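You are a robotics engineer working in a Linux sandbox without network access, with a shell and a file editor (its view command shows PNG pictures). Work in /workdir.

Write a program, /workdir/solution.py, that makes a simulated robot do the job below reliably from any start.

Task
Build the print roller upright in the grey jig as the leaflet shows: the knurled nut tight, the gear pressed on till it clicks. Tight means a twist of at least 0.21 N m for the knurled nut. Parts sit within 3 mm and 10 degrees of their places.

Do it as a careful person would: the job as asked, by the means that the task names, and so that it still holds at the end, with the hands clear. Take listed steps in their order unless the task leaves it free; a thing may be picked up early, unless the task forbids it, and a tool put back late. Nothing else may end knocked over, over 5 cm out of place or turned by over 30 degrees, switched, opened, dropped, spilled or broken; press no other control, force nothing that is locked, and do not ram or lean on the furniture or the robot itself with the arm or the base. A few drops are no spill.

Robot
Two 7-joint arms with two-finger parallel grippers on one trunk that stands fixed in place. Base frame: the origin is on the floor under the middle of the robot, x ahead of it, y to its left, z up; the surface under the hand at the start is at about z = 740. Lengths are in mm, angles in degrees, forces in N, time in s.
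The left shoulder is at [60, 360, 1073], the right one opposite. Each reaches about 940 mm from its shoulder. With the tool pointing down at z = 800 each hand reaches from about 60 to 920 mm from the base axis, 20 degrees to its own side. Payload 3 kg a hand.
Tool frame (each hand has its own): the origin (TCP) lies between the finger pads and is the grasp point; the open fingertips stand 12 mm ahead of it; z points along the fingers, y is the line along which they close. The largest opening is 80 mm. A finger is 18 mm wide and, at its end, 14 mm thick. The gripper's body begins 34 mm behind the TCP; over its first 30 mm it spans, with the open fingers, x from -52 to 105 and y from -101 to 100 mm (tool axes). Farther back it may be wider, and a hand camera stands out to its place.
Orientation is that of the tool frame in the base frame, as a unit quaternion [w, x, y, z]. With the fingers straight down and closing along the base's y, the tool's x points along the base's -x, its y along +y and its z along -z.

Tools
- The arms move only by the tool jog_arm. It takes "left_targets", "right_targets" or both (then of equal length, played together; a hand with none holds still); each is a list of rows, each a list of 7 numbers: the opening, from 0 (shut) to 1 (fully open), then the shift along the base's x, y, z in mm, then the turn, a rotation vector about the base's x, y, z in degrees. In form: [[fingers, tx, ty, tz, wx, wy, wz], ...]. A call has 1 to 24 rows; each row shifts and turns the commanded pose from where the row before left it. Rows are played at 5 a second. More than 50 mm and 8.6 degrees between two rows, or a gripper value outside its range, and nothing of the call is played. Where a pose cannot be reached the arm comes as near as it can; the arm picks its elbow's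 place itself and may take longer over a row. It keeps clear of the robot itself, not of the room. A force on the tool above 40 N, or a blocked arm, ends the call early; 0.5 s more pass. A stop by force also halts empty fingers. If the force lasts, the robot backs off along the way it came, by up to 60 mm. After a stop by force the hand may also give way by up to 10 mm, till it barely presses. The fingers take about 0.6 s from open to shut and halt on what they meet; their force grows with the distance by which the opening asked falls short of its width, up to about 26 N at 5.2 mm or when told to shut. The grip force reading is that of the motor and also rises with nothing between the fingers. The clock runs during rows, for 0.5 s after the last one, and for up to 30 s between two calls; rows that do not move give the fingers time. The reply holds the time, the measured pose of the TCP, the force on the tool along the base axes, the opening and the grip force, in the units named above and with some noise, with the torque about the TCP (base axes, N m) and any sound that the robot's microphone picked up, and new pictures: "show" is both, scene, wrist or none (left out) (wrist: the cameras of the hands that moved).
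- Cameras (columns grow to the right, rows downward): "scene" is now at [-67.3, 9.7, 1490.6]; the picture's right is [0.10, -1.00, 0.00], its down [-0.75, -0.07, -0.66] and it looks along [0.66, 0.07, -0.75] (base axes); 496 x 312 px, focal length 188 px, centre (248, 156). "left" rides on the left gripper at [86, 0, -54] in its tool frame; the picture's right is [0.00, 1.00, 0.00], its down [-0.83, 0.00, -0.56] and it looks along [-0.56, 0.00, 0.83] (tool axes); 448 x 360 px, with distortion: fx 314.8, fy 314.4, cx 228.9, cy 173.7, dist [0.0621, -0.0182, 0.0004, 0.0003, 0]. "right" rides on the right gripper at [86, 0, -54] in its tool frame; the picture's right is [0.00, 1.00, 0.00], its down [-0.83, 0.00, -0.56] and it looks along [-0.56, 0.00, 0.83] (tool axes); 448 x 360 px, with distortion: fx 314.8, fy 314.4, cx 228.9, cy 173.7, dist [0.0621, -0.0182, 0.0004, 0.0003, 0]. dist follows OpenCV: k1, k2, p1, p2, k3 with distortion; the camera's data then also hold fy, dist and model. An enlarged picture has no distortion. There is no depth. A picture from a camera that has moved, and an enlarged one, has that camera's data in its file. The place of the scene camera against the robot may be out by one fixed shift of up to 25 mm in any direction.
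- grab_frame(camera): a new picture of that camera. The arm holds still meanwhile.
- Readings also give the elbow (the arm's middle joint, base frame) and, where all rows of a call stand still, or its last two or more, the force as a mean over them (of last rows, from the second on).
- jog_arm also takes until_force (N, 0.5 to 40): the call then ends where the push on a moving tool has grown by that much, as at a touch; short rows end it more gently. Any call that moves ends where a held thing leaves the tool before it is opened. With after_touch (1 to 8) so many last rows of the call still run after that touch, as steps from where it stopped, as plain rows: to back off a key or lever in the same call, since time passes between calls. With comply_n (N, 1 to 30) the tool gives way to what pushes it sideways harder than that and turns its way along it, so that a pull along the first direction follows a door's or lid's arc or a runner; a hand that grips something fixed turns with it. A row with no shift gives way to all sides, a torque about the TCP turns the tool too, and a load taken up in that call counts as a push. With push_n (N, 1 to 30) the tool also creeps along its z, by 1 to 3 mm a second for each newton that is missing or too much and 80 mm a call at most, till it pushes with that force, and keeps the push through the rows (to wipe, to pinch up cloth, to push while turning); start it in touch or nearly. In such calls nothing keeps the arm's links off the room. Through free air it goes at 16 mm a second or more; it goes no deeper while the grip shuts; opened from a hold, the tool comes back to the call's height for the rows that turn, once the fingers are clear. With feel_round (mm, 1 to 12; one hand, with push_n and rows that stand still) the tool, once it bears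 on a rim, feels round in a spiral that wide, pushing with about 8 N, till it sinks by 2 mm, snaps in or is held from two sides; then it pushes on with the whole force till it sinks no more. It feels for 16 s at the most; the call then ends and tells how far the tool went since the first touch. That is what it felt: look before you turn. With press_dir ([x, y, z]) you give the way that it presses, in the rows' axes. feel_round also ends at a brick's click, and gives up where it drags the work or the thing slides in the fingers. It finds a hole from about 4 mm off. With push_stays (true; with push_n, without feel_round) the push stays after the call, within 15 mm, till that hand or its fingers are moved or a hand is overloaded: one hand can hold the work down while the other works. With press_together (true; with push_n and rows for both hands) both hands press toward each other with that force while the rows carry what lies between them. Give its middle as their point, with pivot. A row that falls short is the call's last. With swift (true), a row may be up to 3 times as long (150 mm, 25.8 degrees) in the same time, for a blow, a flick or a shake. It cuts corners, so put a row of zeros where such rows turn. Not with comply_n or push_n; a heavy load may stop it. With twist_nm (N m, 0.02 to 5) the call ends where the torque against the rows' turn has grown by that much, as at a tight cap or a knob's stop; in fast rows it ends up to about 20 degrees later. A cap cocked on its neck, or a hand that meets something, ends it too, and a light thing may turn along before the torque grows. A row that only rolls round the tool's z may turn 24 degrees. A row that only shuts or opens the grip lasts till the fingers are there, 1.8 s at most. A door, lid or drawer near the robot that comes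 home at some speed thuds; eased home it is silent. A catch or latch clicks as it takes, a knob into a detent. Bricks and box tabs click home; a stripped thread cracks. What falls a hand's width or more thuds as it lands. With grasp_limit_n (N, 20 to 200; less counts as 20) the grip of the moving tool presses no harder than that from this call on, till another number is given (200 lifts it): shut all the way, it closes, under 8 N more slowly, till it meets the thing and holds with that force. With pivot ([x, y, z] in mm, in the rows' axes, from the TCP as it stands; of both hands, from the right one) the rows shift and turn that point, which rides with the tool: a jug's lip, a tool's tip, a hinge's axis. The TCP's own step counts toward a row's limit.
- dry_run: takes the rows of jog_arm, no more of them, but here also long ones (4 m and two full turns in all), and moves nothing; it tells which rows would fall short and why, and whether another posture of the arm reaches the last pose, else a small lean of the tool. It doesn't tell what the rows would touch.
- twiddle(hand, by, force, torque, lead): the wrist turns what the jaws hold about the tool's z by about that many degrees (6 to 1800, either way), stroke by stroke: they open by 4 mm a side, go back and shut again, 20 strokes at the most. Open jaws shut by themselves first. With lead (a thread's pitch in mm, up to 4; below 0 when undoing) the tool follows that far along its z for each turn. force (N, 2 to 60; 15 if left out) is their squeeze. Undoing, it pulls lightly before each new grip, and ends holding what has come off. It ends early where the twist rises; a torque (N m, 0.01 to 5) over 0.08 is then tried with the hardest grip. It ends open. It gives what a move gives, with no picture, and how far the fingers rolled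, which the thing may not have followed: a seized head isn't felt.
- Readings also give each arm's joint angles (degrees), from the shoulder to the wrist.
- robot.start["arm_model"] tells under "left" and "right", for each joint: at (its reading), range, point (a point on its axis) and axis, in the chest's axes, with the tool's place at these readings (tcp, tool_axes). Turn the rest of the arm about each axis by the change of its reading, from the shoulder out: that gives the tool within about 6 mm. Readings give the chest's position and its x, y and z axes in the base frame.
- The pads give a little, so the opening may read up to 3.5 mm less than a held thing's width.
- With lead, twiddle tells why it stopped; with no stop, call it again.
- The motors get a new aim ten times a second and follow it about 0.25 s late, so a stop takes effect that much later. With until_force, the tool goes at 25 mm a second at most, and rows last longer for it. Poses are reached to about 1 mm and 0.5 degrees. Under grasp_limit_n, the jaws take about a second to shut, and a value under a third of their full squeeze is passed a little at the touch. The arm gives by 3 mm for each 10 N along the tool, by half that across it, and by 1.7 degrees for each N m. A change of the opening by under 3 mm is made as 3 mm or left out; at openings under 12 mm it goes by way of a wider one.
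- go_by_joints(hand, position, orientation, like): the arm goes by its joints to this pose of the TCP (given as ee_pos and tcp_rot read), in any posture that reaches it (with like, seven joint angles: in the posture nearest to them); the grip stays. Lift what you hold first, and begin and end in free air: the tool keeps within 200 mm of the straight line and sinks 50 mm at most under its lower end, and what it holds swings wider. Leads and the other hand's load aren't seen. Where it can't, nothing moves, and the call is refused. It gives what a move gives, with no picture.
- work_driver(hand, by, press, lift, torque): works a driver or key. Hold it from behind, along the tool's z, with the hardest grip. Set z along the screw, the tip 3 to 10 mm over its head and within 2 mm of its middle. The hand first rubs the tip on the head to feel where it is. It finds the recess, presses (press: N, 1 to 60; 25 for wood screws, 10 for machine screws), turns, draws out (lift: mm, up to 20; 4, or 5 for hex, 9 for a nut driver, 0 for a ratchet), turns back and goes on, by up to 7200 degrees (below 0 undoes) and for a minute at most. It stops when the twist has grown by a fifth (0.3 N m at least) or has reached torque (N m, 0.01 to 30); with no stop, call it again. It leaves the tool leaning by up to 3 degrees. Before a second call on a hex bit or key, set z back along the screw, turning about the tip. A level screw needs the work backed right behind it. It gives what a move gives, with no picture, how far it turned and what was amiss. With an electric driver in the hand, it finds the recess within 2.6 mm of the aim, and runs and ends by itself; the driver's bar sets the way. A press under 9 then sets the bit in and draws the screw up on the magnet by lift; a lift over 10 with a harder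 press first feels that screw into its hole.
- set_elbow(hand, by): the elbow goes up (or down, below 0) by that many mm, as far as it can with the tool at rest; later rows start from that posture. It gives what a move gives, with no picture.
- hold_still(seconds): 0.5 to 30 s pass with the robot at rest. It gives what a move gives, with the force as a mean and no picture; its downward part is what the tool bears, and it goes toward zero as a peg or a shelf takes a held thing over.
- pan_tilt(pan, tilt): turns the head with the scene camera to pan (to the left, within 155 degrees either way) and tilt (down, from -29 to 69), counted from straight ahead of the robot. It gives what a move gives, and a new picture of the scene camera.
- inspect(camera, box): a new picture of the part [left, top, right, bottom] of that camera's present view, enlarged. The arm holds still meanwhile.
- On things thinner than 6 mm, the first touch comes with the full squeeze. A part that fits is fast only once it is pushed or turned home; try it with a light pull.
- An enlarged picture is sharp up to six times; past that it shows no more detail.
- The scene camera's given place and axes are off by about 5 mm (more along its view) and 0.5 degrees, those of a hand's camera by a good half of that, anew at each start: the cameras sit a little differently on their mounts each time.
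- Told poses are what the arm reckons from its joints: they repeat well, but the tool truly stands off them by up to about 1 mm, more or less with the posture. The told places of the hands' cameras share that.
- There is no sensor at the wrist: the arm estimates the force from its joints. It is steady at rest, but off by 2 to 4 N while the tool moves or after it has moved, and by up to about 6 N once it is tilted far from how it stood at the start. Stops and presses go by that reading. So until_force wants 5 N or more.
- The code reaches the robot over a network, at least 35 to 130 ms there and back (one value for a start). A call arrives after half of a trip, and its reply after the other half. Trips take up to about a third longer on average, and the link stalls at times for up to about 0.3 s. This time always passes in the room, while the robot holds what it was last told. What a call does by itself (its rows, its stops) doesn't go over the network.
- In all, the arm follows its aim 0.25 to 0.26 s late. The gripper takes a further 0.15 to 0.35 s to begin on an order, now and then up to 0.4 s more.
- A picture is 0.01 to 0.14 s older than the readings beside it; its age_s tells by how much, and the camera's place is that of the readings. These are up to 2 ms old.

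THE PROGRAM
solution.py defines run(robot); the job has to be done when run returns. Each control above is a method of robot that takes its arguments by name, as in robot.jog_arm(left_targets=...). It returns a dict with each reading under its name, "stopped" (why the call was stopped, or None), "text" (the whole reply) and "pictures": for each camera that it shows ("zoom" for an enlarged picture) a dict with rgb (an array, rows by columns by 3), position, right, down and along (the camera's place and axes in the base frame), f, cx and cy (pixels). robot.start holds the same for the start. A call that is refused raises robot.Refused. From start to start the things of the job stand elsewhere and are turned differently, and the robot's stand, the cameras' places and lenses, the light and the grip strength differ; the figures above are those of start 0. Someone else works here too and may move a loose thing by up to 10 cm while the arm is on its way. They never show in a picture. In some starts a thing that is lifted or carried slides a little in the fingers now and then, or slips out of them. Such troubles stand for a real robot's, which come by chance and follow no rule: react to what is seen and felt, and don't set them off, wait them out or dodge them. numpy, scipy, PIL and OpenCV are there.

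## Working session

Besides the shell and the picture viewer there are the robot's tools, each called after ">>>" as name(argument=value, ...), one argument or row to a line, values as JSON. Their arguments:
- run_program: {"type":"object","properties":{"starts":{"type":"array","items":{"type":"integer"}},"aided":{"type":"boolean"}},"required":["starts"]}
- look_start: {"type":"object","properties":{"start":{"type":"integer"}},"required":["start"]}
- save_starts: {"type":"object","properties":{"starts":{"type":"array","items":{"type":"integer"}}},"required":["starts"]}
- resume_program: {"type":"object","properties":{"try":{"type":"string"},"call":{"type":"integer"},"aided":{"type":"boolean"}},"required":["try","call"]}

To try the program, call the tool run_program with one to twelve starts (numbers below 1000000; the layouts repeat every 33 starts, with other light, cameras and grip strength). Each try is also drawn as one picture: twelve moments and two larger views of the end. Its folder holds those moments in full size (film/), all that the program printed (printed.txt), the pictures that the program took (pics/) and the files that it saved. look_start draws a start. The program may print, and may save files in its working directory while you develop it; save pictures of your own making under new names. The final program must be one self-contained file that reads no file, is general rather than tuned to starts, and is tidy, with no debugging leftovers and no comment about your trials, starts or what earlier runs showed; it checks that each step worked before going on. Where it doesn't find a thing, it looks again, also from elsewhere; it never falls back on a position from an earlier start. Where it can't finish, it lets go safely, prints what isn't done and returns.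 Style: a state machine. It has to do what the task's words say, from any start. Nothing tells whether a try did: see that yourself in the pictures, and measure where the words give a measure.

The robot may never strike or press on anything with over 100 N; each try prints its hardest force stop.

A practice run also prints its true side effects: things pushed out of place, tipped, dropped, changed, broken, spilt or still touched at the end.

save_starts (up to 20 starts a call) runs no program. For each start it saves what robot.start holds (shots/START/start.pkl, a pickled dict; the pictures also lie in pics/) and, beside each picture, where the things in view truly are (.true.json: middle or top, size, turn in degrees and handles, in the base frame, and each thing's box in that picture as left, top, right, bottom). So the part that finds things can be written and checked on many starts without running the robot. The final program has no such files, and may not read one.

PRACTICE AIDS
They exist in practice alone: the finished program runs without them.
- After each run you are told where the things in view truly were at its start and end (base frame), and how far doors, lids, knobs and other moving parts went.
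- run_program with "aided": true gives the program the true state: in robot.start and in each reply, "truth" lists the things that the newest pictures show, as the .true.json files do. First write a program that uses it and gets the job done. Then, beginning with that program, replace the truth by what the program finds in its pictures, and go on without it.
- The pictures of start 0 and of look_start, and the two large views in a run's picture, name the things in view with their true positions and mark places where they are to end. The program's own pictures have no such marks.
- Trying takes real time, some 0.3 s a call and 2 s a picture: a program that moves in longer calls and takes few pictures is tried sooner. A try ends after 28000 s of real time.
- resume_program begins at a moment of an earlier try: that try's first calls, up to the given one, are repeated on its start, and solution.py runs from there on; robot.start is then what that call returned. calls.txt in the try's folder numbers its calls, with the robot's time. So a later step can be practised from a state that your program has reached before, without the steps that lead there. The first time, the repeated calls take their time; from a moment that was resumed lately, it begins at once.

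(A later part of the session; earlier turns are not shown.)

```bash
cd /workdir/dev; sort -n o0.txt o1.txt | sed 's/spindle\[az[-0-9]* l[-0-9]* /sp[/; s/ r-\?0 / /g; s/  */ /g' | cut -c1-330
```

```text
0 56s 13.6 0:l-blu[878 150][az10 l28 gap12 j4=54 m-7] sp[r17 gap3 j4=81 m-16][ 38 42 -17 107 -149 57 -4] 6:l-red[658 202][az0 l0 gap12 j4=109 m-6] 7:l-whi[871 250][az-60 l15 gap9 j4=41 m-12]
1 50s 0.4 0:l-whi[802 140][az0 l0 gap12 j4=57 m-6] 0:l-red[875 23][az0 l45 gap12 j4=45 m-11] sp[r17 gap3 j4=98 m-16][ 40 35 -20 121 -153 63 0] 11:l-gea[286 221][az120 l40 gap12 j4=151 m-7]
2 49s 0.7 0:l-blu[805 66][az0 l15 gap12 j4=65 m-6] sp[r15 gap4 j4=97 m-14][ 39 36 -14 117 -148 63 -5] 6:r-red[ 822 -105][az0 l15 gap12 j4=64 m-10] 7:l-whi[884 281][az10 l15 gap2 j4=50 m-14] 10:l-knu[290 156][az110 l28 gap12 j4=152 m-7] 11:l-gea[363 232][az110 l28 gap12 j4=150 m-7]
3 39s 0.6 0:l-bea[635 121][az0 l0 gap12 j4=108 m-6] 0:l-red[797 62][az0 l15 gap12 j4=67 m-6] 0:l-blu[812 204][az110 l0 gap8 j4=60 m-6] sp[r15 gap5 j4=97 m-11][ 39 36 -14 117 -148 63 -5]
4 31s 1.2 0:l-whi[833 230][az0 l0 gap12 j4=50 m-6] sp[r20 gap2 j4=98 m-20][ 40 35 -19 121 -153 63 0]
5 24s 0.2 0:l-whi[811 36][az0 l15 gap9 j4=55 m-6] 0:l-blu[882 50][az0 l40 gap12 j4=41 m-10] 0:l-red[885 171][az-20 l28 gap12 j4=57 m-7] sp[r20 gap3 j4=80 m-19][ 38 42 -17 107 -149 57 -4] FAIL@1 the left hand can't reach its goal
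6 40s 1.5 0:l-blu[825 109][az0 l15 gap11 j4=63 m-6] 0:l-whi[834 188][az0 l15 gap12 j4=70 m-6] sp[r13 gap6 j4=99 m-9][ 40 35 -19 121 -153 63 0] 6:SLIDE red[943. 306.] o55 az40 m-28 j4=46 [-20 -15 0] 6:SLIDE red[923. 291.] o75 az-40 m-21 j4=61 [-40 -15 0] 6:l-red[883 276][az-60 l28 gap12 j4=47 m-7]
7 43s 0.7 0:l-bea[745 207][az80 l0 gap9 j4=87 m-6] 0:l-red[831 197][az-10 l0 gap12 j4=46 m-6] sp[r15 gap3 j4=97 m-15][ 39 36 -14 117 -148 63 -5] 11:l-gea[389 319][az-170 l28 gap11 j4=147 m-7]
8 5s 0.2 0:l-whi[885 71][az10 l45 gap9 j4=44 m-9] sp[r15 gap5 j4=82 m-11][ 38 42 -17 107 -149 57 -4] FAIL@1 the left hand can't reach its goal
9 40s 0.7 0:l-whi[817 290][az130 l0 gap9 j4=64 m-6] 0:l-whi[818 153][az-10 l0 gap12 j4=49 m-6] sp[r20 gap3 j4=98 m-19][ 40 35 -19 121 -153 63 0] !blu[az91 l40 gap12 j4=35 m-5]
10 40s 0.6 0:l-whi[799 119][az0 l0 gap12 j4=55 m-6] sp[r15 gap5 j4=99 m-11][ 40 35 -19 121 -153 63 0]
11 46s 0.6 0:l-whi[886 272][az-10 l15 gap12 j4=49 m-6] sp[r13 gap6 j4=86 m-9][ 43 43 -30 113 -157 57 9] 8:l-blu[651 219][az40 l0 gap12 j4=112 m-6] 11:l-gea[342 394][az-170 l28 gap12 j4=155 m-7]
12 11s 0.2 0:l-blu[822 28][az-20 l15 gap12 j4=48 m-6] 0:l-red[861 194][az-30 l15 gap9 j4=55 m-6] sp[r20 gap3 j4=80 m-19][ 38 42 -17 107 -149 57 -4] FAIL@1 the left hand can't reach its goal
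13 10s 0.2 0:l-red[843 59][az0 l28 gap12 j4=59 m-7] 0:l-whi[907 155][az10 l40 gap7 j4=46 m-8] sp[r10 gap7 j4=83 m-7][ 38 42 -17 107 -149 57 -4] FAIL@1 the left hand can't reach its goal
14 42s 0.5 0:l-knu[845 276][az90 l0 gap8 j4=45 m-6] 0:l-whi[858 124][az-20 l15 gap12 j4=47 m-6] sp[r13 gap7 j4=85 m-9][ 39 41 -22 110 -153 57 1] !red[az40 l40 gap12 j4=39 m-3]
15 7s 0.2 0:l-red[855 72][az0 l28 gap11 j4=55 m-7] sp[r20 gap3 j4=80 m-19][ 38 42 -17 107 -149 57 -4] FAIL@1 the left hand can't reach its goal
16 38s 0.4 0:l-red[816 219][az30 l15 gap9 j4=75 m-6] 0:l-knu[818 289][az130 l0 gap12 j4=64 m-6] sp[r15 gap5 j4=100 m-12][ 45 37 -30 124 -157 62 8]
17 33s 0.3 0:l-blu[812 49][az0 l15 gap12 j4=58 m-6] sp[r13 gap6 j4=97 m-9][ 39 36 -14 117 -148 63 -5]
18 39s 0.6 0:l-whi[814 182][az0 l0 gap12 j4=56 m-6] 0:l-blu[845 49][az0 l28 gap12 j4=55 m-7] sp[r15 gap5 j4=99 m-11][ 40 36 -19 121 -153 63 0]
19 29s 0.2 0:l-blu[923 196][az0 l40 gap12 j4=45 m-9] sp[r20 gap3 j4=67 m-19][ 46 54 -42 103 -159 50 22] 6:l-red[761 356][az90 l0 gap9 j4=87 m-6] FAIL@7 no plan white spacer [array([940., 371., 749.])]
20 29s 0.4 sp[r13 gap7 j4=101 m-9][ 45 37 -30 124 -157 62 8]
21 48s 0.4 sp[r13 gap7 j4=101 m-9][ 45 37 -30 124 -157 62 8] 6:l-red[811 106][az40 l15 gap12 j4=59 m-6] 7:l-whi[873 348][az-60 l28 gap12 j4=53 m-7] !blu[az68 l40 gap12 j4=45 m-1] 11:l-gea[325 180][az100 l28 gap12 j4=151 m-7]
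22 37s 0.3 0:l-whi[801 51][az0 l15 gap12 j4=64 m-6] 0:l-red[835 134][az0 l15 gap12 j4=62 m-6] sp[r20 gap2 j4=95 m-21][ 39 36 -14 117 -148 63 -5] 11:l-gea[375 338][az140 l28 gap12 j4=152 m-7]
23 14s 0.6 0:l-whi[827 262][az110 l0 gap12 j4=57 m-6] sp[r22 gap1 j4=97 m-25][ 40 35 -19 121 -153 63 0] 1:l-bea[639 239][az10 l0 gap12 j4=116 m-6] FAIL@1 the left hand finds no clear way
24 38s 0.7 sp[r20 gap2 j4=86 m-20][ 51 49 -43 115 -159 56 21] 7:l-whi[843 195][az60 l28 gap7 j4=51 m-7] 11:l-gea[386 322][az120 l28 gap12 j4=151 m-7]
25 45s 0.3 0:l-whi[692 211][az80 l0 gap12 j4=102 m-6] 0:l-blu[808 64][az0 l15 gap12 j4=63 m-6] 0:l-blu[819 168][az140 l0 gap11 j4=51 m-6] sp[r22 gap1 j4=94 m-25][ 39 36 -14 117 -148 63 -5] 6:l-red[774 -27][az10 l15 gap12 j4=55 m-6]
26 6s 0.2 0:l-red[816 29][az-40 l15 gap12 j4=51 m-6] sp[r13 gap7 j4=83 m-9][ 38 42 -17 107 -149 57 -4] FAIL@1 the left hand can't reach its goal
27 42s 3.6 0:l-red[838 92][az0 l15 gap12 j4=53 m-6] 0:l-whi[855 8][az0 l40 gap12 j4=48 m-8] sp[r13 gap7 j4=99 m-9][ 40 36 -19 121 -153 63 0] 7:l-whi[660 260][az80 l0 gap12 j4=112 m-6]
28 49s 0.7 0:l-red[823 176][az-170 l0 gap8 j4=49 m-6] 0:l-whi[831 100][az0 l15 gap12 j4=59 m-6] sp[r22 gap1 j4=97 m-25][ 40 35 -19 121 -153 63 0] 10:l-knu[796 -13][az-20 l15 gap12 j4=53 m-6]
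29 39s 0.6 0:l-blu[738 311][az80 l0 gap12 j4=93 m-6] 0:l-whi[857 365][az-60 l0 gap1 j4=32 m-30] 0:l-red[877 139][az0 l28 gap12 j4=56 m-7] sp[r15 gap5 j4=86 m-11][ 43 43 -30 113 -157 57 9]
30 39s 0.2 0:l-whi[871 121][az0 l28 gap11 j4=56 m-7] 0:l-knu[880 238][az-10 l15 gap11 j4=50 m-6] sp[r20 gap3 j4=83 m-19][ 39 41 -22 110 -153 57 1]
31 44s 0.4 0:l-knu[725 68][az60 l0 gap9 j4=79 m-6] 0:l-whi[844 195][az50 l15 gap7 j4=53 m-6] sp[r22 gap1 j4=79 m-25][ 38 42 -17 107 -149 57 -4] 6:r-red[859 -64][az0 l28 gap12 j4=51 m-11] 8:l-blu[628 154][az30 l0 gap10 j4=113 m-6]
32 44s 0.4 0:l-red[825 180][az-10 l0 gap12 j4=48 m-6] 0:l-knu[828 314][az130 l0 gap4 j4=59 m-10] sp[r10 gap6 j4=100 m-7][ 40 35 -19 121 -153 63 0] 8:l-blu[818 10][az10 l28 gap12 j4=56 m-7]
```

```bash
cd /workdir && ls && cat mk.sh && wc -l src/*.py && cat src/g_job.py
```

```text
dev
mk.sh
pics
runs
shots
solution.py
src
start0
#!/bin/bash
cd /workdir; cat src/*.py > solution.py; [ "$1" = final ] || cat dev/wrap.py >> solution.py; python -c "import ast;ast.parse(open('solution.py').read())"; wc -l solution.py
   74 src/a_base.py
  157 src/b_view.py
   14 src/c_find.py
  212 src/d_things.py
  103 src/e_body.py
  161 src/f_arm.py
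  467 src/g_job.py
 1188 total


# ---------------------------------------------------------------- ways to hold the tool

SLANT = 40          # of the fingers that thread a part, so that the spindle passes in front of the palm
HIGH = 1070         # a height at which the hands are over everything


def aimed_at(place, ways):
    """For each way (toward, slant, height) to hold the tool, its frame with a place in the middle of its picture."""
    tools = np.array([pose(Z * height, lean(toward, slant)) for toward, slant, height in ways])
    sights, eyes = (tools @ CAMERA_MOUNT)[:, :3, 2:].transpose(2, 0, 1)
    return shifted(tools, place - eyes - sights * ((place - eyes) / sights[:, 2:])[:, 2:])


def opening_for(kind):
    return kind.width + (22 if kind is SPINDLE else 14)


def depth_below(axes, opening):
    """How far the hand reaches below its TCP."""
    return (hand_points(opening)[:, :3] @ -axes[2, :3]).max()


def over(thing, toward, slant, short=0.0):
    """The tool's frame for a grasp of a lying part, with the fingertips just over what it lies on."""
    axes = lean(toward, slant)
    height = depth_below(axes, opening_for(thing.kind)) + 1.5 - thing.kind.height
    return pose(thing.place + Z * height - turn(Z, toward) @ X * short, axes)


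def mounting_grasps(thing):
    """The grasps in which a thing can go straight onto the roller, and what speaks against each."""
    kind, yaw = thing.kind, heading(thing.frame[:, 0])
    if kind is SPINDLE:
        rolls = span(30, 2.5)
        tools = nudged(thing.frame, grid(0, 0, 0, 180 + rolls, 0, 0)) @ pose(-2 * Z)
        tools[:, 2, 3] = [max(tool[2, 3], TABLE + 1.5 + depth_below(tool, opening_for(kind))) for tool in tools]
        return tools, abs(rolls) / 1.5
    if kind in (NUT, GEAR):
        tools = [over(thing, yaw + toward, 0) for toward in range(9, 360, 18)]
    else:
        tools = [over(thing, yaw + toward, SLANT, short=2) for toward in range(0, 360, kind.period or 15)]
    return np.array(tools), np.array([abs(wrap(heading(tool[:, 0]) - 80)) / 60 for tool in tools])


def any_grasps(thing):
    """The grasps in which a part can be moved elsewhere, and what speaks against each."""
    ways = [(toward, *way) for toward in range(0, 360, 10)
            for way in ((0, 0), (15, 0), (28, 0), (40, 2), (45, thing.kind.height / 2))]
    return np.array([over(thing, *way) for way in ways]), np.dot(ways, [0, 0.02, 0.3])


def hooks(thing, opening):
    """The tool's frames with the edge of one fingertip in a part's hole."""
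    return np.array([pose(thing.place - 3 * Z, lean(toward, slant)) @ pose((9, side * (opening / 2 + 7), -12))
                     for toward, slant, side in grid(span(40, 10), (30, 42), (1, -1))])


def squared(thing, frame):
    """A thing with the one of its look-alike frames whose x is nearest to that of another frame."""
    yaw, period = wrap(heading(frame[:, 0]) - heading(thing.frame[:, 0])), thing.kind.period
    return Thing(thing.kind, yawed(thing.frame, yaw - wrap(yaw, period) if period else yaw))


@dataclass
class Plan:
    thing: Thing
    arm: Arm
    tool: np.ndarray    # where the hand takes hold
    opening: float
    purpose: str        # "mount", "set aside" or "slide"
    mark: float         # how easy it is; -inf if it is impossible


def best_of(plans):
    return max(plans, key=lambda plan: plan.mark)


# ---------------------------------------------------------------- the state machine

class Job:
    """Each state is a method that does one step, checks it and returns the next state."""

    STATIONS = ((400, 320), (400, 0), (620, 0), (840, 0), (840, 300), (620, 320))
    MORE_STATIONS = ((510, 430), (330, 420), (330, 160), (330, -130), (510, -150), (730, -150), (900, 150), (680, 160))
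    FEELING = ((0, 0, 0), (0, 0, 0), (0, 2, 0), (0, -2, 0), (2, 0, 0), (-2, 0, 0), (0, 0, 4), (0, 0, -4))   # x, y, yaw
    MOST_TROUBLES = 10

    def __init__(self, robot):
        self.robot, self.bench = robot, Bench()
        self.left = Arm(robot, "left", pose((400, 280, 1100), lean(90, 0)))
        self.right = Arm(robot, "right", pose((400, -430, 1100), lean(180, 0)))
        self.arm = self.right       # the one at work
        self.plan = None
        self.tried = []             # the tool's frames of the plans that were begun

    def run(self):
        state, troubles = self.prepare, 0
        while state:
            try:
                state = state()
            except (Trouble, self.robot.Refused) as trouble:
                print(f"{state.__name__}: {trouble}")
                troubles += 1
                state = None if state == self.give_up else self.recover if troubles < self.MOST_TROUBLES else self.give_up
        left = [kind.name for kind in BUILD[self.bench.built:]]
        print(f"Not done: {', '.join(left)}" if left else "The print roller is built.")

    # moving and seeing

    def go(self, arm, goal):
        """Takes an arm to a frame, once the other one is out of its way."""
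        other = self.left if arm is self.right else self.right
        if self.arm is other:
            other.travel(other.rest, self.bench.solids() + arm.solids())
            self.arm = arm
        arm.travel(goal, self.bench.solids() + other.solids())

    def over_jig(self, height, back=0):
        """The tool's frame over the jig, slanted as it is to thread a part."""
        return self.bench.jig @ pose(Z * height, turn(Z, self.bench.toward)) @ pose(-X * back, lean(0, SLANT))

    def look_down_at(self, place):
        """A view from high up of a place on the table; None if the left hand can't get one."""
        ways = grid(range(0, 360, 45), (34, 20, 5), HIGH)
        tools = aimed_at((*place[:2], TABLE), ways)
        marks = self.left.rate(tools, OPEN, self.bench.solids(), lift=0) + 0.2 * ways[:, 1]
        marks -= 0.01 * norm(step_between(self.left.tool, tools)[:, 3:], axis=1)
        if marks.max() == -np.inf:
            return None
        self.go(self.left, tools[marks.argmax()])
        return self.left.look()

    def measure_load(self):
        """Sees how a part really sits between the fingers. Returns whether it was seen."""
        arm, kind = self.arm, self.arm.load.kind
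        view = arm.look()
        frame = arm.tool @ arm.load.frame
        for nudges in (grid(span(9, 1), span(1, 1), span(9, 1), 0, span(12, 3), 0),
                       grid(span(1, 0.5), span(1, 0.5), span(1, 1), 0, 0, span(8, 1) if kind.period else 0)):
            frame, _ = search([view], kind.outline, frame, nudges, 0.8)
        frame, share = settle([view], kind.outline, frame, (3, 1, 3, 1, 3, 3 * bool(kind.period)), (1.2, 0.7, 0.5))
        if share > 0.8 * kind.proof:
            arm.load.frame = inv(arm.tool) @ frame
        return share > 0.8 * kind.proof

    def measure_spindle(self):
        """Sees with the other hand's camera how the held spindle stands to the socket. Returns whether it was seen."""
        left, right, jig = self.left, self.right, self.bench.jig
        solids, middle = self.bench.solids() + left.solids(), jig[:3, 3] + 75 * Z
        ways = grid((-90, -105, -120), (-25, -32), (1000, 1040, 1080))
        tools = aimed_at(middle, ways)
        right.travel(tools[np.argmax(right.rate(tools, OPEN, solids, lift=0) + ways @ [0.2, 0, -0.01])], solids)
        view = right.look_closely(middle, 110)
        right.travel(right.rest, solids)
        seen, _ = search([view], JIG.outline, jig, grid(span(10, 0.5), 0, span(10, 0.5), 0, 0, 0), 0.8)
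        seen, jig_share = settle([view], JIG.outline, seen, (2, 0, 2, 0, 0, 0), (1, 0.5))
        view.place = view.place + (jig - seen)[:3, 3]
        outline, frame = SPINDLE.outline @ turn(X, -90), left.tool @ left.load.frame
        frame, _ = search([view], outline, frame, grid(span(14, 1), 0, span(10, 1), 0, span(15, 0.75), 0), 1.0)
        frame, share = settle([view], outline, frame, (2, 0, 2, 0, 2, 0), (1.2, 0.7, 0.5))
        if min(share, jig_share) > 0.5:
            left.load.frame = inv(left.tool) @ frame
        return min(share, jig_share) > 0.5

    # planning

    def choice(self, thing, arm, tools, drawbacks, opening, purpose, solids):
        """The plan with the best of some frames of the tool. Those that were tried before count for less."""
        repeats = sum(norm(step_between(tried, tools), axis=1) < 20 for tried in self.tried)
        marks = arm.rate(tools, opening, solids) - drawbacks - 3 * repeats
        return Plan(thing, arm, tools[marks.argmax()], opening, purpose, marks.max())

    def plan_for(self, thing, purpose, without=(), built=None):
        """The best way to get hold of a thing."""
        solids, opening = self.bench.solids([thing, *without], built), opening_for(thing.kind)
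        if purpose == "mount":
            return self.choice(thing, self.left, *mounting_grasps(thing), opening, purpose, solids)
        if purpose == "slide":
            return best_of(self.choice(thing, self.left, hooks(thing, opening), 15, opening, purpose, solids)
                           for opening in (25, 38, 55, 75))
        tools, drawbacks = any_grasps(thing)
        return best_of(self.choice(thing, arm, tools, drawbacks + bother, opening, purpose, solids)
                       for arm, bother in ((self.left, 6), (self.right, 10)))

    def plans(self):
        """What might be taken next, in order of preference."""
        bench, kind = self.bench, BUILD[self.bench.built]
        parts = sorted((thing for thing in bench.things if thing.kind in PARTS), key=lambda thing: thing.place[0])
        for thing in parts:         # first the parts that the standing roller would make hard to get at
            if kind is SPINDLE and thing.place[0] > bench.jig[0, 3] - 100:
                now = self.plan_for(thing, "set aside")
                if all(now.mark > self.plan_for(thing, purpose, built=len(BUILD)).mark + 1
                       for purpose in ("mount", "set aside")):
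                    yield now
        purposes = ["mount"] if kind is SPINDLE else ["mount", "set aside", "slide"]
        ways = list(itertools.product(bench.of_kind(kind), purposes))
        yield best_of(self.plan_for(*way) for way in ways)
        for way in ways:            # at last the neighbours that are in the hand's way
            plan = self.plan_for(*way, without=parts)
            hand = padded(plan.tool, hand_points(plan.opening))
            for other in parts:
                if plan.mark > -np.inf and other is not plan.thing and gaps(other.solids, hand).min() <= 0:
                    yield self.plan_for(other, "set aside")

    def free_place(self):
        """The tool's frame that sets the held part down where it can be taken for mounting."""
        arm, kind, solids = self.arm, self.arm.load.kind, self.bench.solids(built=len(BUILD))
        places = apply(self.bench.jig, grid(range(-390, -110, 25), range(-290, 130, 25), kind.height - JIG.height))
        others = np.array([thing.place for thing in self.bench.things] + [self.bench.jig[:3, 3]])
        space = norm(places[:, None] - others, axis=-1).min(1)
        merit = np.minimum(space, 130) - 0.1 * norm(places - arm.tool[:3, 3], axis=1)
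        for place in places[space > 70][np.argsort(-merit[space > 70])]:
            frames = np.array([pose(place, turn(Z, yaw)) for yaw in range(0, 360, 15)])
            tools = frames @ inv(arm.load.frame)
            marks = arm.rate(tools, opening_for(kind), solids)
            marks -= 0.02 * norm(step_between(arm.tool, tools)[:, 3:], axis=1)
            for best in np.argsort(-marks)[:4]:
                if marks[best] > -np.inf and self.plan_for(Thing(kind, frames[best]), "mount", built=len(BUILD)).mark > -4:
                    return tools[best]
        raise Trouble(f"there is no free place for the {kind.name}")

    # the states

    def prepare(self):
        for arm in (self.left, self.right):
            arm.rise(HIGH)
        return self.survey

    def survey(self):
        """Looks over the whole table for the jig, the leaflet and the loose things."""
        bench, views = self.bench, []
        for stations in (self.STATIONS, self.MORE_STATIONS):
            views += filter(None, map(self.look_down_at, stations))
            jigs = (frame for view in reversed(views) for frame in find(TopView(view), JIG))
            bench.jig = next(jigs, None)
            bench.leaflet = None if bench.jig is None else find_leaflet(views, bench.jig)
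            if bench.leaflet is not None:
                for view in views:
                    bench.notice(view)
                return self.locate_socket
        raise Trouble("the jig and the leaflet aren't both in sight")

    def locate_socket(self):
        """Measures the socket where the camera will see the held parts, so that its errors cancel."""
        bench, sides = self.bench, (90, -90, 0)
        tools = np.array([bench.jig @ pose(30 * Z, lean(toward, SLANT)) for toward in sides])
        bench.toward = sides[np.argmax(self.left.rate(tools, OPEN, bench.solids(), lift=TIP + 20) - [0, 6, 6])]
        for height in (110, 30):
            self.go(self.left, self.over_jig(height))
            frame, share = measure(self.left.look(), JIG, bench.jig)
            if share < 0.8 * JIG.proof:
                bench.leaflet = None
                raise Trouble("the jig isn't where it was seen")
            bench.jig = frame
        self.left.rise(bench.jig[2, 3] + 110)
        return self.choose

    def seek(self):
        """Looks for what is missing: where it was lost, and then everywhere."""
        stations = sorted(self.STATIONS + self.MORE_STATIONS, key=lambda place: norm(place - self.arm.tool[:2, 3]))
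        for place in [self.arm.tool[:2, 3], *stations]:
            if view := self.look_down_at(place):
                self.bench.notice(view)
            if not self.bench.missing():
                return self.choose
        print(f"Not found: {', '.join(kind.name for kind in self.bench.missing())}")
        return self.give_up

    def choose(self):
        if self.bench.built == len(BUILD):
            return self.withdraw
        if self.bench.missing():
            return self.seek
        self.plan = next((plan for plan in self.plans() if plan.mark > -np.inf), None)
        if self.plan is None:
            print(f"No hand can get at the {BUILD[self.bench.built].name}.")
            return self.give_up
        self.tried.append(self.plan.tool)
        return self.approach

    def approach(self):
        """Goes over the thing and sees that it and its neighbours still lie as planned."""
        plan, arm, bench, kind = self.plan, self.plan.arm, self.bench, self.plan.thing.kind
        self.go(arm, shifted(plan.tool, Z * HOVER))
        view = arm.look()
        frame, share = measure(view, kind, plan.thing.frame)
        bench.notice(view)
        bench.things = [thing for thing in bench.things
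                        if thing.kind is not kind or norm(thing.place - plan.thing.place) > 20]
        if share < 0.9 * kind.proof:
            raise Trouble(f"the {kind.name} isn't where it was")
        thing = squared(Thing(kind, frame), plan.thing.frame)
        bench.things.append(thing)
        plan.thing, plan.tool = thing, thing.frame @ inv(plan.thing.frame) @ plan.tool
        room = gaps(bench.solids([thing]), padded(plan.tool, hand_points(plan.opening))).min()
        if room < -1.5 or norm(step_between(arm.tool, plan.tool)[3:]) > 10:
            return self.choose
        arm.set_fingers(plan.opening)
        arm.glide(shifted(plan.tool, Z * 45))
        return self.slide if plan.purpose == "slide" else self.pick

    def slide(self):
        """Draws a part that can't be grasped toward the robot, with a fingertip in its hole."""
        arm, thing = self.arm, self.plan.thing
        if arm.feel(shifted(self.plan.tool, -7 * Z), force=6) > 13:
            raise Trouble(f"the fingertip doesn't get down to the {thing.kind.name}")
        rim = np.insert(circle(thing.kind.width, -thing.kind.height)[:, 0], 3, 2, axis=1)
        points = np.concatenate([padded(arm.tool, hand_points(arm.opening)), padded(thing.frame, rim)])
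        solids = self.bench.solids([thing])
        pulls = [pull for pull in grid(range(-100, 1, 20), range(-60, 1, 15), 0)
                 if gaps(solids, padded(pose(np.linspace(pull / 8, pull, 8)), points)).min() > 0]
        pull = max(pulls, key=lambda pull: pull @ [-1, -0.7, 0], default=np.zeros(3))
        arm.glide(shifted(arm.tool, pull), pace=4)
        thing.frame = shifted(thing.frame, pull)
        arm.rise(arm.tool[2, 3] + HOVER)
        arm.set_fingers(OPEN)
        self.bench.notice(arm.look())
        if norm(pull) < 10:
            raise Trouble(f"the {thing.kind.name} is hemmed in")
        return self.choose

    def pick(self):
        plan, arm = self.plan, self.arm
        if arm.feel(plan.tool) > 3.5:
            raise Trouble(f"the fingers don't get down beside the {plan.thing.kind.name}")
        self.bench.things.remove(plan.thing)
        arm.grip(squared(plan.thing, plan.tool))
        arm.glide(shifted(plan.tool, Z * HOVER), pace=12)
        return self.mount if plan.purpose == "mount" else self.set_aside

    def set_aside(self):
        """Sets a part down on a free place, or the spindle back where it lay."""
        arm, kind = self.arm, self.arm.load.kind
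        tool = self.plan.tool if kind is SPINDLE else self.free_place()
        frame = self.plan.thing.frame if kind is SPINDLE else tool @ arm.load.frame
        self.go(arm, shifted(tool, Z * HOVER))
        if kind is not SPINDLE and self.measure_load():
            tool = frame @ inv(arm.load.frame)
        if arm.feel(tool) > 12:
            raise Trouble(f"something lies where the {kind.name} was to go")
        self.bench.things.append(Thing(kind, frame))
        arm.set_fingers(opening_for(kind))
        arm.rise(tool[2, 3] + HOVER)
        arm.set_fingers(OPEN)
        return self.choose

    def mount(self):
        """Lowers the spindle into its socket or a part onto the spindle, feeling around where it meets a rim."""
        arm, kind, tip = self.left, self.left.load.kind, self.bench.jig[2, 3] + TIP
        seat = self.bench.seat(self.bench.built)
        free = -FOOT if kind is SPINDLE else tip + kind.height - seat[2, 3]
        # It is lowered to `aim` mm over its seat, and is on its way home once it is within `enough`.
        aim, enough = {SPINDLE: (0, 5), NUT: (6, 14.5), GEAR: (0, 6)}.get(kind, (1.5, 6))
        arm.heard = ""
        for x, y, yaw in self.FEELING:
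            self.go(arm, shifted(seat, Z * (free + 20)) @ inv(arm.load.frame))
            if not (self.measure_spindle() if kind is SPINDLE else self.measure_load()):
                raise Trouble(f"the {kind.name} doesn't sit well in the fingers")
            tool = shifted(yawed(seat, yaw) @ inv(arm.load.frame), (x, y, 0))
            barred = 0 if kind is SPINDLE else max(tip - 95 - tool[2, 3], 0)        # by the camera's bracket
            arm.glide(shifted(tool, Z * (free + 6)))
            if aim + arm.feel(shifted(tool, Z * (aim + barred))) < enough:
                break
            arm.rise(tool[2, 3] + free + 20)
        else:
            raise Trouble(f"the {kind.name} doesn't go on")
        arm.set_fingers(OPEN)
        if kind is NUT:
            return self.screw_down
        if kind is SPINDLE:
            arm.glide(arm.tool @ pose((20, 0, -50)))
        else:
            arm.rise(tip + 35)
        return self.press if kind is GEAR else self.inspect

    def around_nut(self, height=0):
        """Takes the open fingers to the nut, which stands at some height over its seat."""
        self.left.travel(self.bench.seat(self.bench.built) @ pose(Z * (height + 2), lean(0, 0)), solids=[])

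    def screw_down(self):
        """Turns the nut until it meets the disc. Where it binds too early, it is turned back to find the thread."""
        arm, height = self.left, 9.0
        for _ in range(12):
            self.around_nut(max(height, 0))
            reply = arm.read(self.robot.twiddle(hand=arm.side, by=360, torque=0.2, lead=LEAD))
            height -= LEAD * reply["fingers rolled"] / 360
            if reply["stopped"] and height < 4 or height < -4:
                return self.tighten
            if reply["stopped"]:
                arm.read(self.robot.twiddle(hand=arm.side, by=-180, lead=-LEAD))
                arm.set_fingers(OPEN)
                height = min(height + LEAD / 2, 9.0)
        raise Trouble("the nut binds on its thread")

    def tighten(self):
        """Turns the nut with the hardest grip against ever more twist, well beyond the twist that is asked for."""
        arm, held = self.left, []
        for twist in (0.25, 0.3, 0.3, 0.35, 0.35, 0.4):
            arm.set_fingers(opening_for(NUT))
            self.around_nut()
            arm.set_fingers(0)
            if arm.jog(np.tile([0, 0, 0, 0, 0, -2], (20, 1)), twist_nm=twist):
                held.append(twist)
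        arm.glide(yawed(arm.tool, 5.5))     # the roller goes back to the middle of its play in the socket
        arm.set_fingers(OPEN)
        arm.rise(self.bench.jig[2, 3] + TIP + 35)
        if len(held) < 3:
            raise Trouble("the nut doesn't get tight")
        return self.inspect

    def press(self):
        """Presses the gear home with the fingertips, one on each side of the pin."""
        arm = self.left
        top = self.bench.seat(self.bench.built) @ pose(12 * Z, lean(0, 0))
        self.go(arm, shifted(top, 30 * Z))
        arm.set_fingers(13)
        arm.glide(shifted(top, 8 * Z))
        for force in (22, 30, 36):
            if "snap" not in arm.heard:
                arm.glide(shifted(top, -Z * force), pace=1.5, until_force=force)
                arm.glide(shifted(top, 8 * Z))
        arm.glide(shifted(top, 30 * Z))
        arm.set_fingers(OPEN)
        if "snap" not in arm.heard:
            raise Trouble("the gear doesn't click")
        return self.inspect

    def inspect(self):
        """Sees from above whether the thing of this step sits where it belongs."""
        kind = BUILD[self.bench.built]
        seat = shifted(self.bench.jig, COLLAR * Z) if kind is SPINDLE else self.bench.seat(self.bench.built)
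        rim = circle(28) if kind is SPINDLE else kind.outline[norm(kind.outline[:, 0], axis=1) > 12]
        self.go(self.left, self.over_jig(TIP + 35, back=20))
        view = self.left.look_closely(seat[:3, 3], 36)
        nudges = grid(span(2, 0.5), span(2, 0.5), 0, 0, 0, span(9, 1.5) if kind is GEAR else 0)
        frame, _ = search([view], rim, seat, nudges, 0.6)
        frame, share = settle([view], rim, frame, (1, 1, 2, 0, 0, 2 * (kind is GEAR)), (1, 0.6, 0.4))
        if share > 0.45 and (abs(frame - seat)[:3, 3] < (2.5, 2.5, 4.5)).all():
            self.bench.built += 1
        return self.choose

    def recover(self):
        """Gets the hand clear after a trouble, and goes on from what it then holds and sees."""
        arm, bench = self.arm, self.bench
        if bench.leaflet is None:
            return self.prepare
        at_roller = norm((arm.tool - bench.jig)[:2, 3]) < 40
        arm.rise(bench.jig[2, 3] + TIP + 45 if at_roller else TABLE + 20 + HOVER)
        if arm.load:
            return self.set_aside
        arm.set_fingers(OPEN)
        return self.inspect if at_roller and bench.built < len(BUILD) else self.choose

    def give_up(self):
        """Sets down what is held and takes the hands away."""
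        if self.arm.load:
            self.set_aside()
        return self.withdraw()

    def withdraw(self):
        self.go(self.arm, self.arm.rest)


def run(robot):
    Job(robot).run()
```

```bash
cd /workdir && cat src/e_body.py src/f_arm.py
```

```text
# ---------------------------------------------------------------- the shape and the kinematics of an arm

def lean(toward, degrees):
    """Tool axes with the camera on the side `toward`, and the fingers leaning that way from straight down."""
    return turn(Z, toward) @ turn(Y, -degrees) @ turn(X, 180)


def shell(low, high, padding):
    """Points (x, y, z, padding) all over the surface of a box."""
    points = grid(*(np.linspace(a, b, 2 + int((b - a) / 14)) for a, b in zip(low, high)), padding)
    return points[((points[:, :3] == low) | (points[:, :3] == high)).any(1)]


@cache
def hand_points(opening):
    finger = np.concatenate([shell((-9, opening / 2, -10), (9, opening / 2 + 15, 12), 2),
                             shell((-10, opening / 2 + 8, -34), (10, opening / 2 + 26, -22), 2)])
    return np.concatenate([finger, finger * [1, -1, 1, 1],
                           shell((-18, -101, -95), (18, 101, -34), 5),      # body
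                           shell((-52, -18, -80), (-28, 18, -38), 5),       # box on its back
                           shell((30, -16, -90), (110, 16, -54), 5),        # camera
                           grid(0, (-75, 75), -125, 30),                    # fittings behind the body
                           grid(0, 0, (-105, -140, -175, -210, -245), 55)])  # wrist


def gaps(solids, points):
    """How far each point (x, y, z, padding) is from the nearest solid, up to 30 mm."""
    flat = points.reshape(-1, 4)
    nearest = np.full(len(flat), 30.0)
    for frame, half, rounding in solids:
        near = np.flatnonzero(flat[:, 2] - flat[:, 3] < frame[2, 3] + abs(frame[2, :3]) @ half + 30)
        over = np.maximum(abs(apply(inv(frame), flat[near, :3])) - half, 0)
        gap = np.hypot(np.maximum(np.hypot(over[:, 0], over[:, 1]) - rounding, 0), over[:, 2])
        nearest[near] = np.minimum(nearest[near], gap - flat[near, 3])
    return nearest.reshape(points.shape[:-1])


def padded(frames, points):
    """Points (x, y, z, padding) of each of several frames, in the base's axes."""
    moved = apply(frames, points[:, :3])
    return np.concatenate([moved, np.broadcast_to(points[:, 3:], moved.shape[:-1] + (1,))], axis=-1)


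def reached(postures):
    return ~np.isnan(postures[..., 0])


class Chain:
    """The joints of an arm. Its methods take many postures at once."""

    SEEDS = np.array([(0, 10, 0, 110, forearm, 60, wrist)
                      for forearm, wrist in ((0, -160), (0, -50), (0, 60), (-130, 0), (130, -90))], float)

    def __init__(self, model, chest):
        self.at = np.array(model["at"])
        self.low, self.high = np.array(model["range"]).T + [[4], [-4]]
        self.points = apply(chest, np.array(model["point"]))
        self.axes = unit(np.array(model["axis"])) @ chest[:3, :3].T
        self.tool = chest @ pose(model["tcp"], Rotation.from_matrix(np.transpose(model["tool_axes"])).as_matrix())

    def forward(self, postures):
        """The tool's frames, and a point on each joint's axis and its direction."""
        frames, points, axes = pose(np.zeros((len(postures), 3))), [], []
        for point, axis, angles in zip(self.points, self.axes, (postures - self.at).T):
            points.append(apply(frames, point))
            axes.append(frames[:, :3, :3] @ axis)
            spin = turn(axis, angles[:, None])
            frames = frames @ pose(point - spin @ point, spin)
        return frames @ self.tool, np.stack(points, axis=1), np.stack(axes, axis=1)

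    def solve(self, goals, postures):
        """Postures with a high elbow that reach the goals, found from the given ones; nan where there is none."""
        weights = np.array([1, 1, 1, 5, 5, 5])
        for zeal in np.r_[np.ones(30), np.linspace(1, 0, 10), np.zeros(10)]:
            tools, points, axes = self.forward(postures)
            misses = step_between(tools, goals) * weights
            rates = np.concatenate([np.radians(np.cross(axes, tools[:, None, :3, 3] - points)), axes], -1) * weights
            rates *= ((postures > self.low) & (postures < self.high))[..., None]
            wish = 0.5 * (postures.clip(self.low + 25, self.high - 25) - postures)
            wish[:, :3] += 2 * np.radians(np.cross(axes, points[:, 3:4] - points))[:, :3, 2]
            rest = misses - np.einsum("nj,njk->nk", zeal * wish, rates)
            damped = np.swapaxes(rates, 1, 2) @ rates + 0.02 * np.eye(6)
            change = zeal * wish + (rates @ np.linalg.solve(damped, rest[..., None]))[..., 0]
            change *= 20 / np.maximum(abs(change).max(1, keepdims=True), 20)
            postures = (postures + change).clip(self.low, self.high)
        return np.where(norm(misses, axis=1, keepdims=True) < 0.3, postures, np.nan)

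    def postures(self, goals):
        """For each goal the least twisted posture that reaches it; nan where there is none."""
        found = self.solve(np.repeat(goals, len(self.SEEDS), axis=0), np.tile(self.SEEDS, (len(goals), 1)))
        found = found.reshape(len(goals), len(self.SEEDS), 7)
        twist = np.nan_to_num(abs(found[..., [0, 2, 4]]).sum(-1), nan=np.inf)
        return found[np.arange(len(goals)), twist.argmin(1)]

    def links(self, postures):
        """Balls (x, y, z, radius) around the elbow, the forearm and the wrist's joint."""
        _, points, axes = self.forward(postures)
        elbow, wrist = points[:, 3], points[:, 4]
        centres = [elbow + share * (wrist - elbow) + side * axes[:, joint]
                   for share, joint in ((0, 3), (0.3, 3), (0.6, 5), (0.8, 5), (1, 5)) for side in (-55, 55)]
        return np.insert(np.stack(centres, axis=1), 3, 70.0, axis=-1)


# ---------------------------------------------------------------- an arm at work

OPEN = 80           # the widest opening
HOVER = 70          # how far over a grasp the hand arrives and leaves
MARGIN = 12         # kept from everything while travelling


class Trouble(Exception):
    """A step did not work."""


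class Arm:
    def __init__(self, robot, side, rest):
        self.robot, self.side, self.rest = robot, side, rest
        chest = pose(robot.start["chest position"], np.transpose(robot.start["chest axes"]))
        self.chain = Chain(robot.start["arm_model"][side], chest)
        self.mount = None       # the camera's frame on the tool
        self.opening = OPEN
        self.load = None        # the held thing, with its frame on the tool
        self.heard = ""
        self.read(robot.start)

    def read(self, reply):
        """Takes the readings from a reply, and notices when the load is gone."""
        w, *xyz = reply[f"{self.side}_tcp_rot"]
        self.tool = pose(reply[f"{self.side}_ee_pos"], Rotation.from_quat([*xyz, w]).as_matrix())
        self.posture = np.array(reply[f"{self.side}_joint angles"], float)
        self.width = reply[f"{self.side}_width"]
        self.heard += str(reply.get("heard") or "")
        if self.load and ("left the tool" in (reply["stopped"] or "") or self.width < self.load.kind.width - 6):
            name, self.load = self.load.kind.name, None
            raise Trouble(f"the {name} slipped out of the fingers")
        return reply

    # seeing

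    def look(self):
        self.read(self.robot.hold_still(seconds=0.7))
        picture = self.robot.grab_frame(camera=self.side)["pictures"][self.side]
        if self.mount is None and self.opening == OPEN:
            self.mount = true_mount(picture)
        return View(picture, self.tool @ (CAMERA_MOUNT if self.mount is None else self.mount))

    def look_closely(self, place, radius):
        """An enlarged view of what lies around a place."""
        view = self.look()
        half = radius * view.focal[0] / view.depth(place) * view.size / view.size[1]
        corners = (view.project(place) + [-half, half]).clip(0, view.size)
        reply = self.robot.inspect(camera=self.side, box=[int(value) for value in corners.flat])
        return View(reply["pictures"]["zoom"], pose(view.place, view.axes.T))

    # moving

    def jog(self, steps, **options):
        """Plays steps as rows. Returns whether a touch that was asked for ended them."""
        rows = np.insert(np.asarray(steps, float), 0, self.opening / OPEN, axis=1)
        for some in np.array_split(rows, -(-len(rows) // 24)):
            stopped = self.read(self.robot.jog_arm(**{f"{self.side}_targets": some.tolist()}, **options))["stopped"]
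            if stopped and not options:
                raise Trouble(f"the {self.side} arm was stopped: {stopped}")
            if stopped:
                return True
        return False

    def glide(self, goal, pace=20, **options):
        """Goes straight to a frame, by `pace` mm a row. Returns whether a touch ended the move."""
        step = step_between(self.tool, goal)
        count = 1 + int(max(norm(step[:3]) / pace, norm(step[3:]) / 4))
        return self.jog(np.tile(step / count, (count, 1)), **options)

    def feel(self, goal, force=8):
        """Goes gently toward a frame until it touches something. Returns by how many mm it fell short."""
        self.glide(goal, pace=3.5, until_force=force)
        return norm(step_between(self.tool, goal)[:3])

    def rise(self, height):
        if self.tool[2, 3] < height:
            self.glide(shifted(self.tool, Z * (height - self.tool[2, 3])))

    def set_fingers(self, opening):
        self.opening, self.load = opening, None
        self.jog(np.zeros((4, 6)))

    def grip(self, thing):
        self.set_fingers(0)
        if not -4.5 < self.width - thing.kind.width < 6:
            raise Trouble(f"the fingers closed to {self.width:.0f} mm, not on the {thing.kind.name}")
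        frame = inv(self.tool) @ thing.frame
        aslant = np.degrees(np.arcsin(frame[1, 2]))     # the pads turn it square to themselves
        self.load = Thing(thing.kind, nudged(frame, (0, 0, 0, -aslant, 0, 0)))

    # planning

    def solids(self):
        """The arm as an obstacle for the other one."""
        balls = [*self.chain.links(self.posture[None])[0], (*apply(self.tool, -110 * Z), 130)]
        return [solid for *centre, radius in balls for solid in placed(pose(centre), [drum(2 * radius, -radius, radius)])]

    def rate(self, tools, opening, solids, lift=HOVER):
        """How well the hand can come down by `lift` to each of some frames: 0 with ease, -inf not at all."""
        room = np.min([gaps(solids, padded(shifted(tools, Z * lift * share), hand_points(opening))).min(1)
                       for share in (0, 0.3, 0.65, 1)], axis=0)
        marks, free = np.full(len(tools), -np.inf), np.flatnonzero(room > 0)
        high = self.chain.postures(shifted(tools[free], Z * lift))
        free, high = free[reached(high)], high[reached(high)]
        low = self.chain.solve(tools[free], high)
        free, ends = free[reached(low)], np.stack([high, low])[:, reached(low)]
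        slack = np.minimum(ends - self.chain.low, self.chain.high - ends).min((0, 2))
        elbow, wrist = ends[..., [3, 5]].min(0).T
        wants = (np.array([[8], [50], [20], [15]]) - [room[free], elbow, wrist, slack]).clip(0)
        fits = gaps(solids, self.chain.links(ends[1])).min(1) > 0
        marks[free[fits]] = [-0.2, -0.02, -0.02, -0.04] @ wants[:, fits] ** 2
        return marks

    def room(self, postures, solids):
        """How far the arm and its load are from the nearest solid in each posture."""
        points = [hand_points(self.load.kind.width if self.load else self.opening)]
        for frame, half, rounding in self.load.solids if self.load else ():
            corner = half + [rounding, rounding, 0]
            points.append(padded(frame, shell(-corner, corner, 2)))
        hand = padded(self.chain.forward(postures)[0], np.concatenate(points))
        return gaps(solids, np.concatenate([hand, self.chain.links(postures)], axis=1)).min(1)

    def route(self, goal, solids):
        """Postures from here to the goal between which the joints can go straight, clear of the solids."""
        end = self.chain.postures(goal[None])[0]
        if not reached(end):
            raise Trouble(f"the {self.side} hand can't reach its goal")
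        nodes = []
        for frame, posture in ((self.tool, self.posture), (goal, end)):
            inward = unit((self.chain.points[0] - frame[:3, 3]) * [1, 1, 0])
            detours = grid((0, 80, 160, 250), (0, 70, 180), (0, 120))[1:] @ [Z, inward, -Y]
            vias = self.chain.solve(shifted(frame, detours), np.tile(posture, (len(detours), 1)))
            vias = np.vstack([posture, vias[reached(vias)]])
            nodes.append([tuple(posture), *map(tuple, vias[self.room(vias, solids) > MARGIN])])

        @cache
        def clear(start, stop):
            postures = np.linspace(start, stop, 2 + int(abs(np.subtract(stop, start)).max()))
            room, places = self.room(postures, solids), self.chain.forward(postures)[0][:, :3, 3]
            swing = norm(places - np.linspace(places[0], places[-1], len(places)), axis=1).max()
            dip = places[[0, -1], 2].min() - places[:, 2].min()
            return swing < 180 and dip < 40 and (room > np.linspace(*room[[0, -1]].clip(max=MARGIN), len(room)) - 1).all()

        routes = [(nodes[0][0], first, second, nodes[1][0]) for first, second in itertools.product(*nodes)]
        for route in sorted(routes, key=lambda route: norm(np.diff(route, axis=0)[:, :6], axis=1).sum()):
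            if all(map(clear, route, route[1:])):
                return np.array(list(dict.fromkeys(route)))
        raise Trouble(f"the {self.side} hand finds no clear way")

    def travel(self, goal, solids):
        """Goes to a frame on a planned way."""
        route = self.route(goal, solids)[1:]
        for posture, tool in zip(route, self.chain.forward(route)[0]):
            *xyz, w = Rotation.from_matrix(tool[:3, :3]).as_quat()
            reply = self.read(self.robot.go_by_joints(hand=self.side, position=tool[:3, 3].tolist(),
                                                      orientation=[w, *xyz], like=posture.tolist()))
            if reply["stopped"] or norm(step_between(self.tool, tool)) > 8:
                raise Trouble(f"the {self.side} arm didn't get to its goal: {reply['stopped']}")
```

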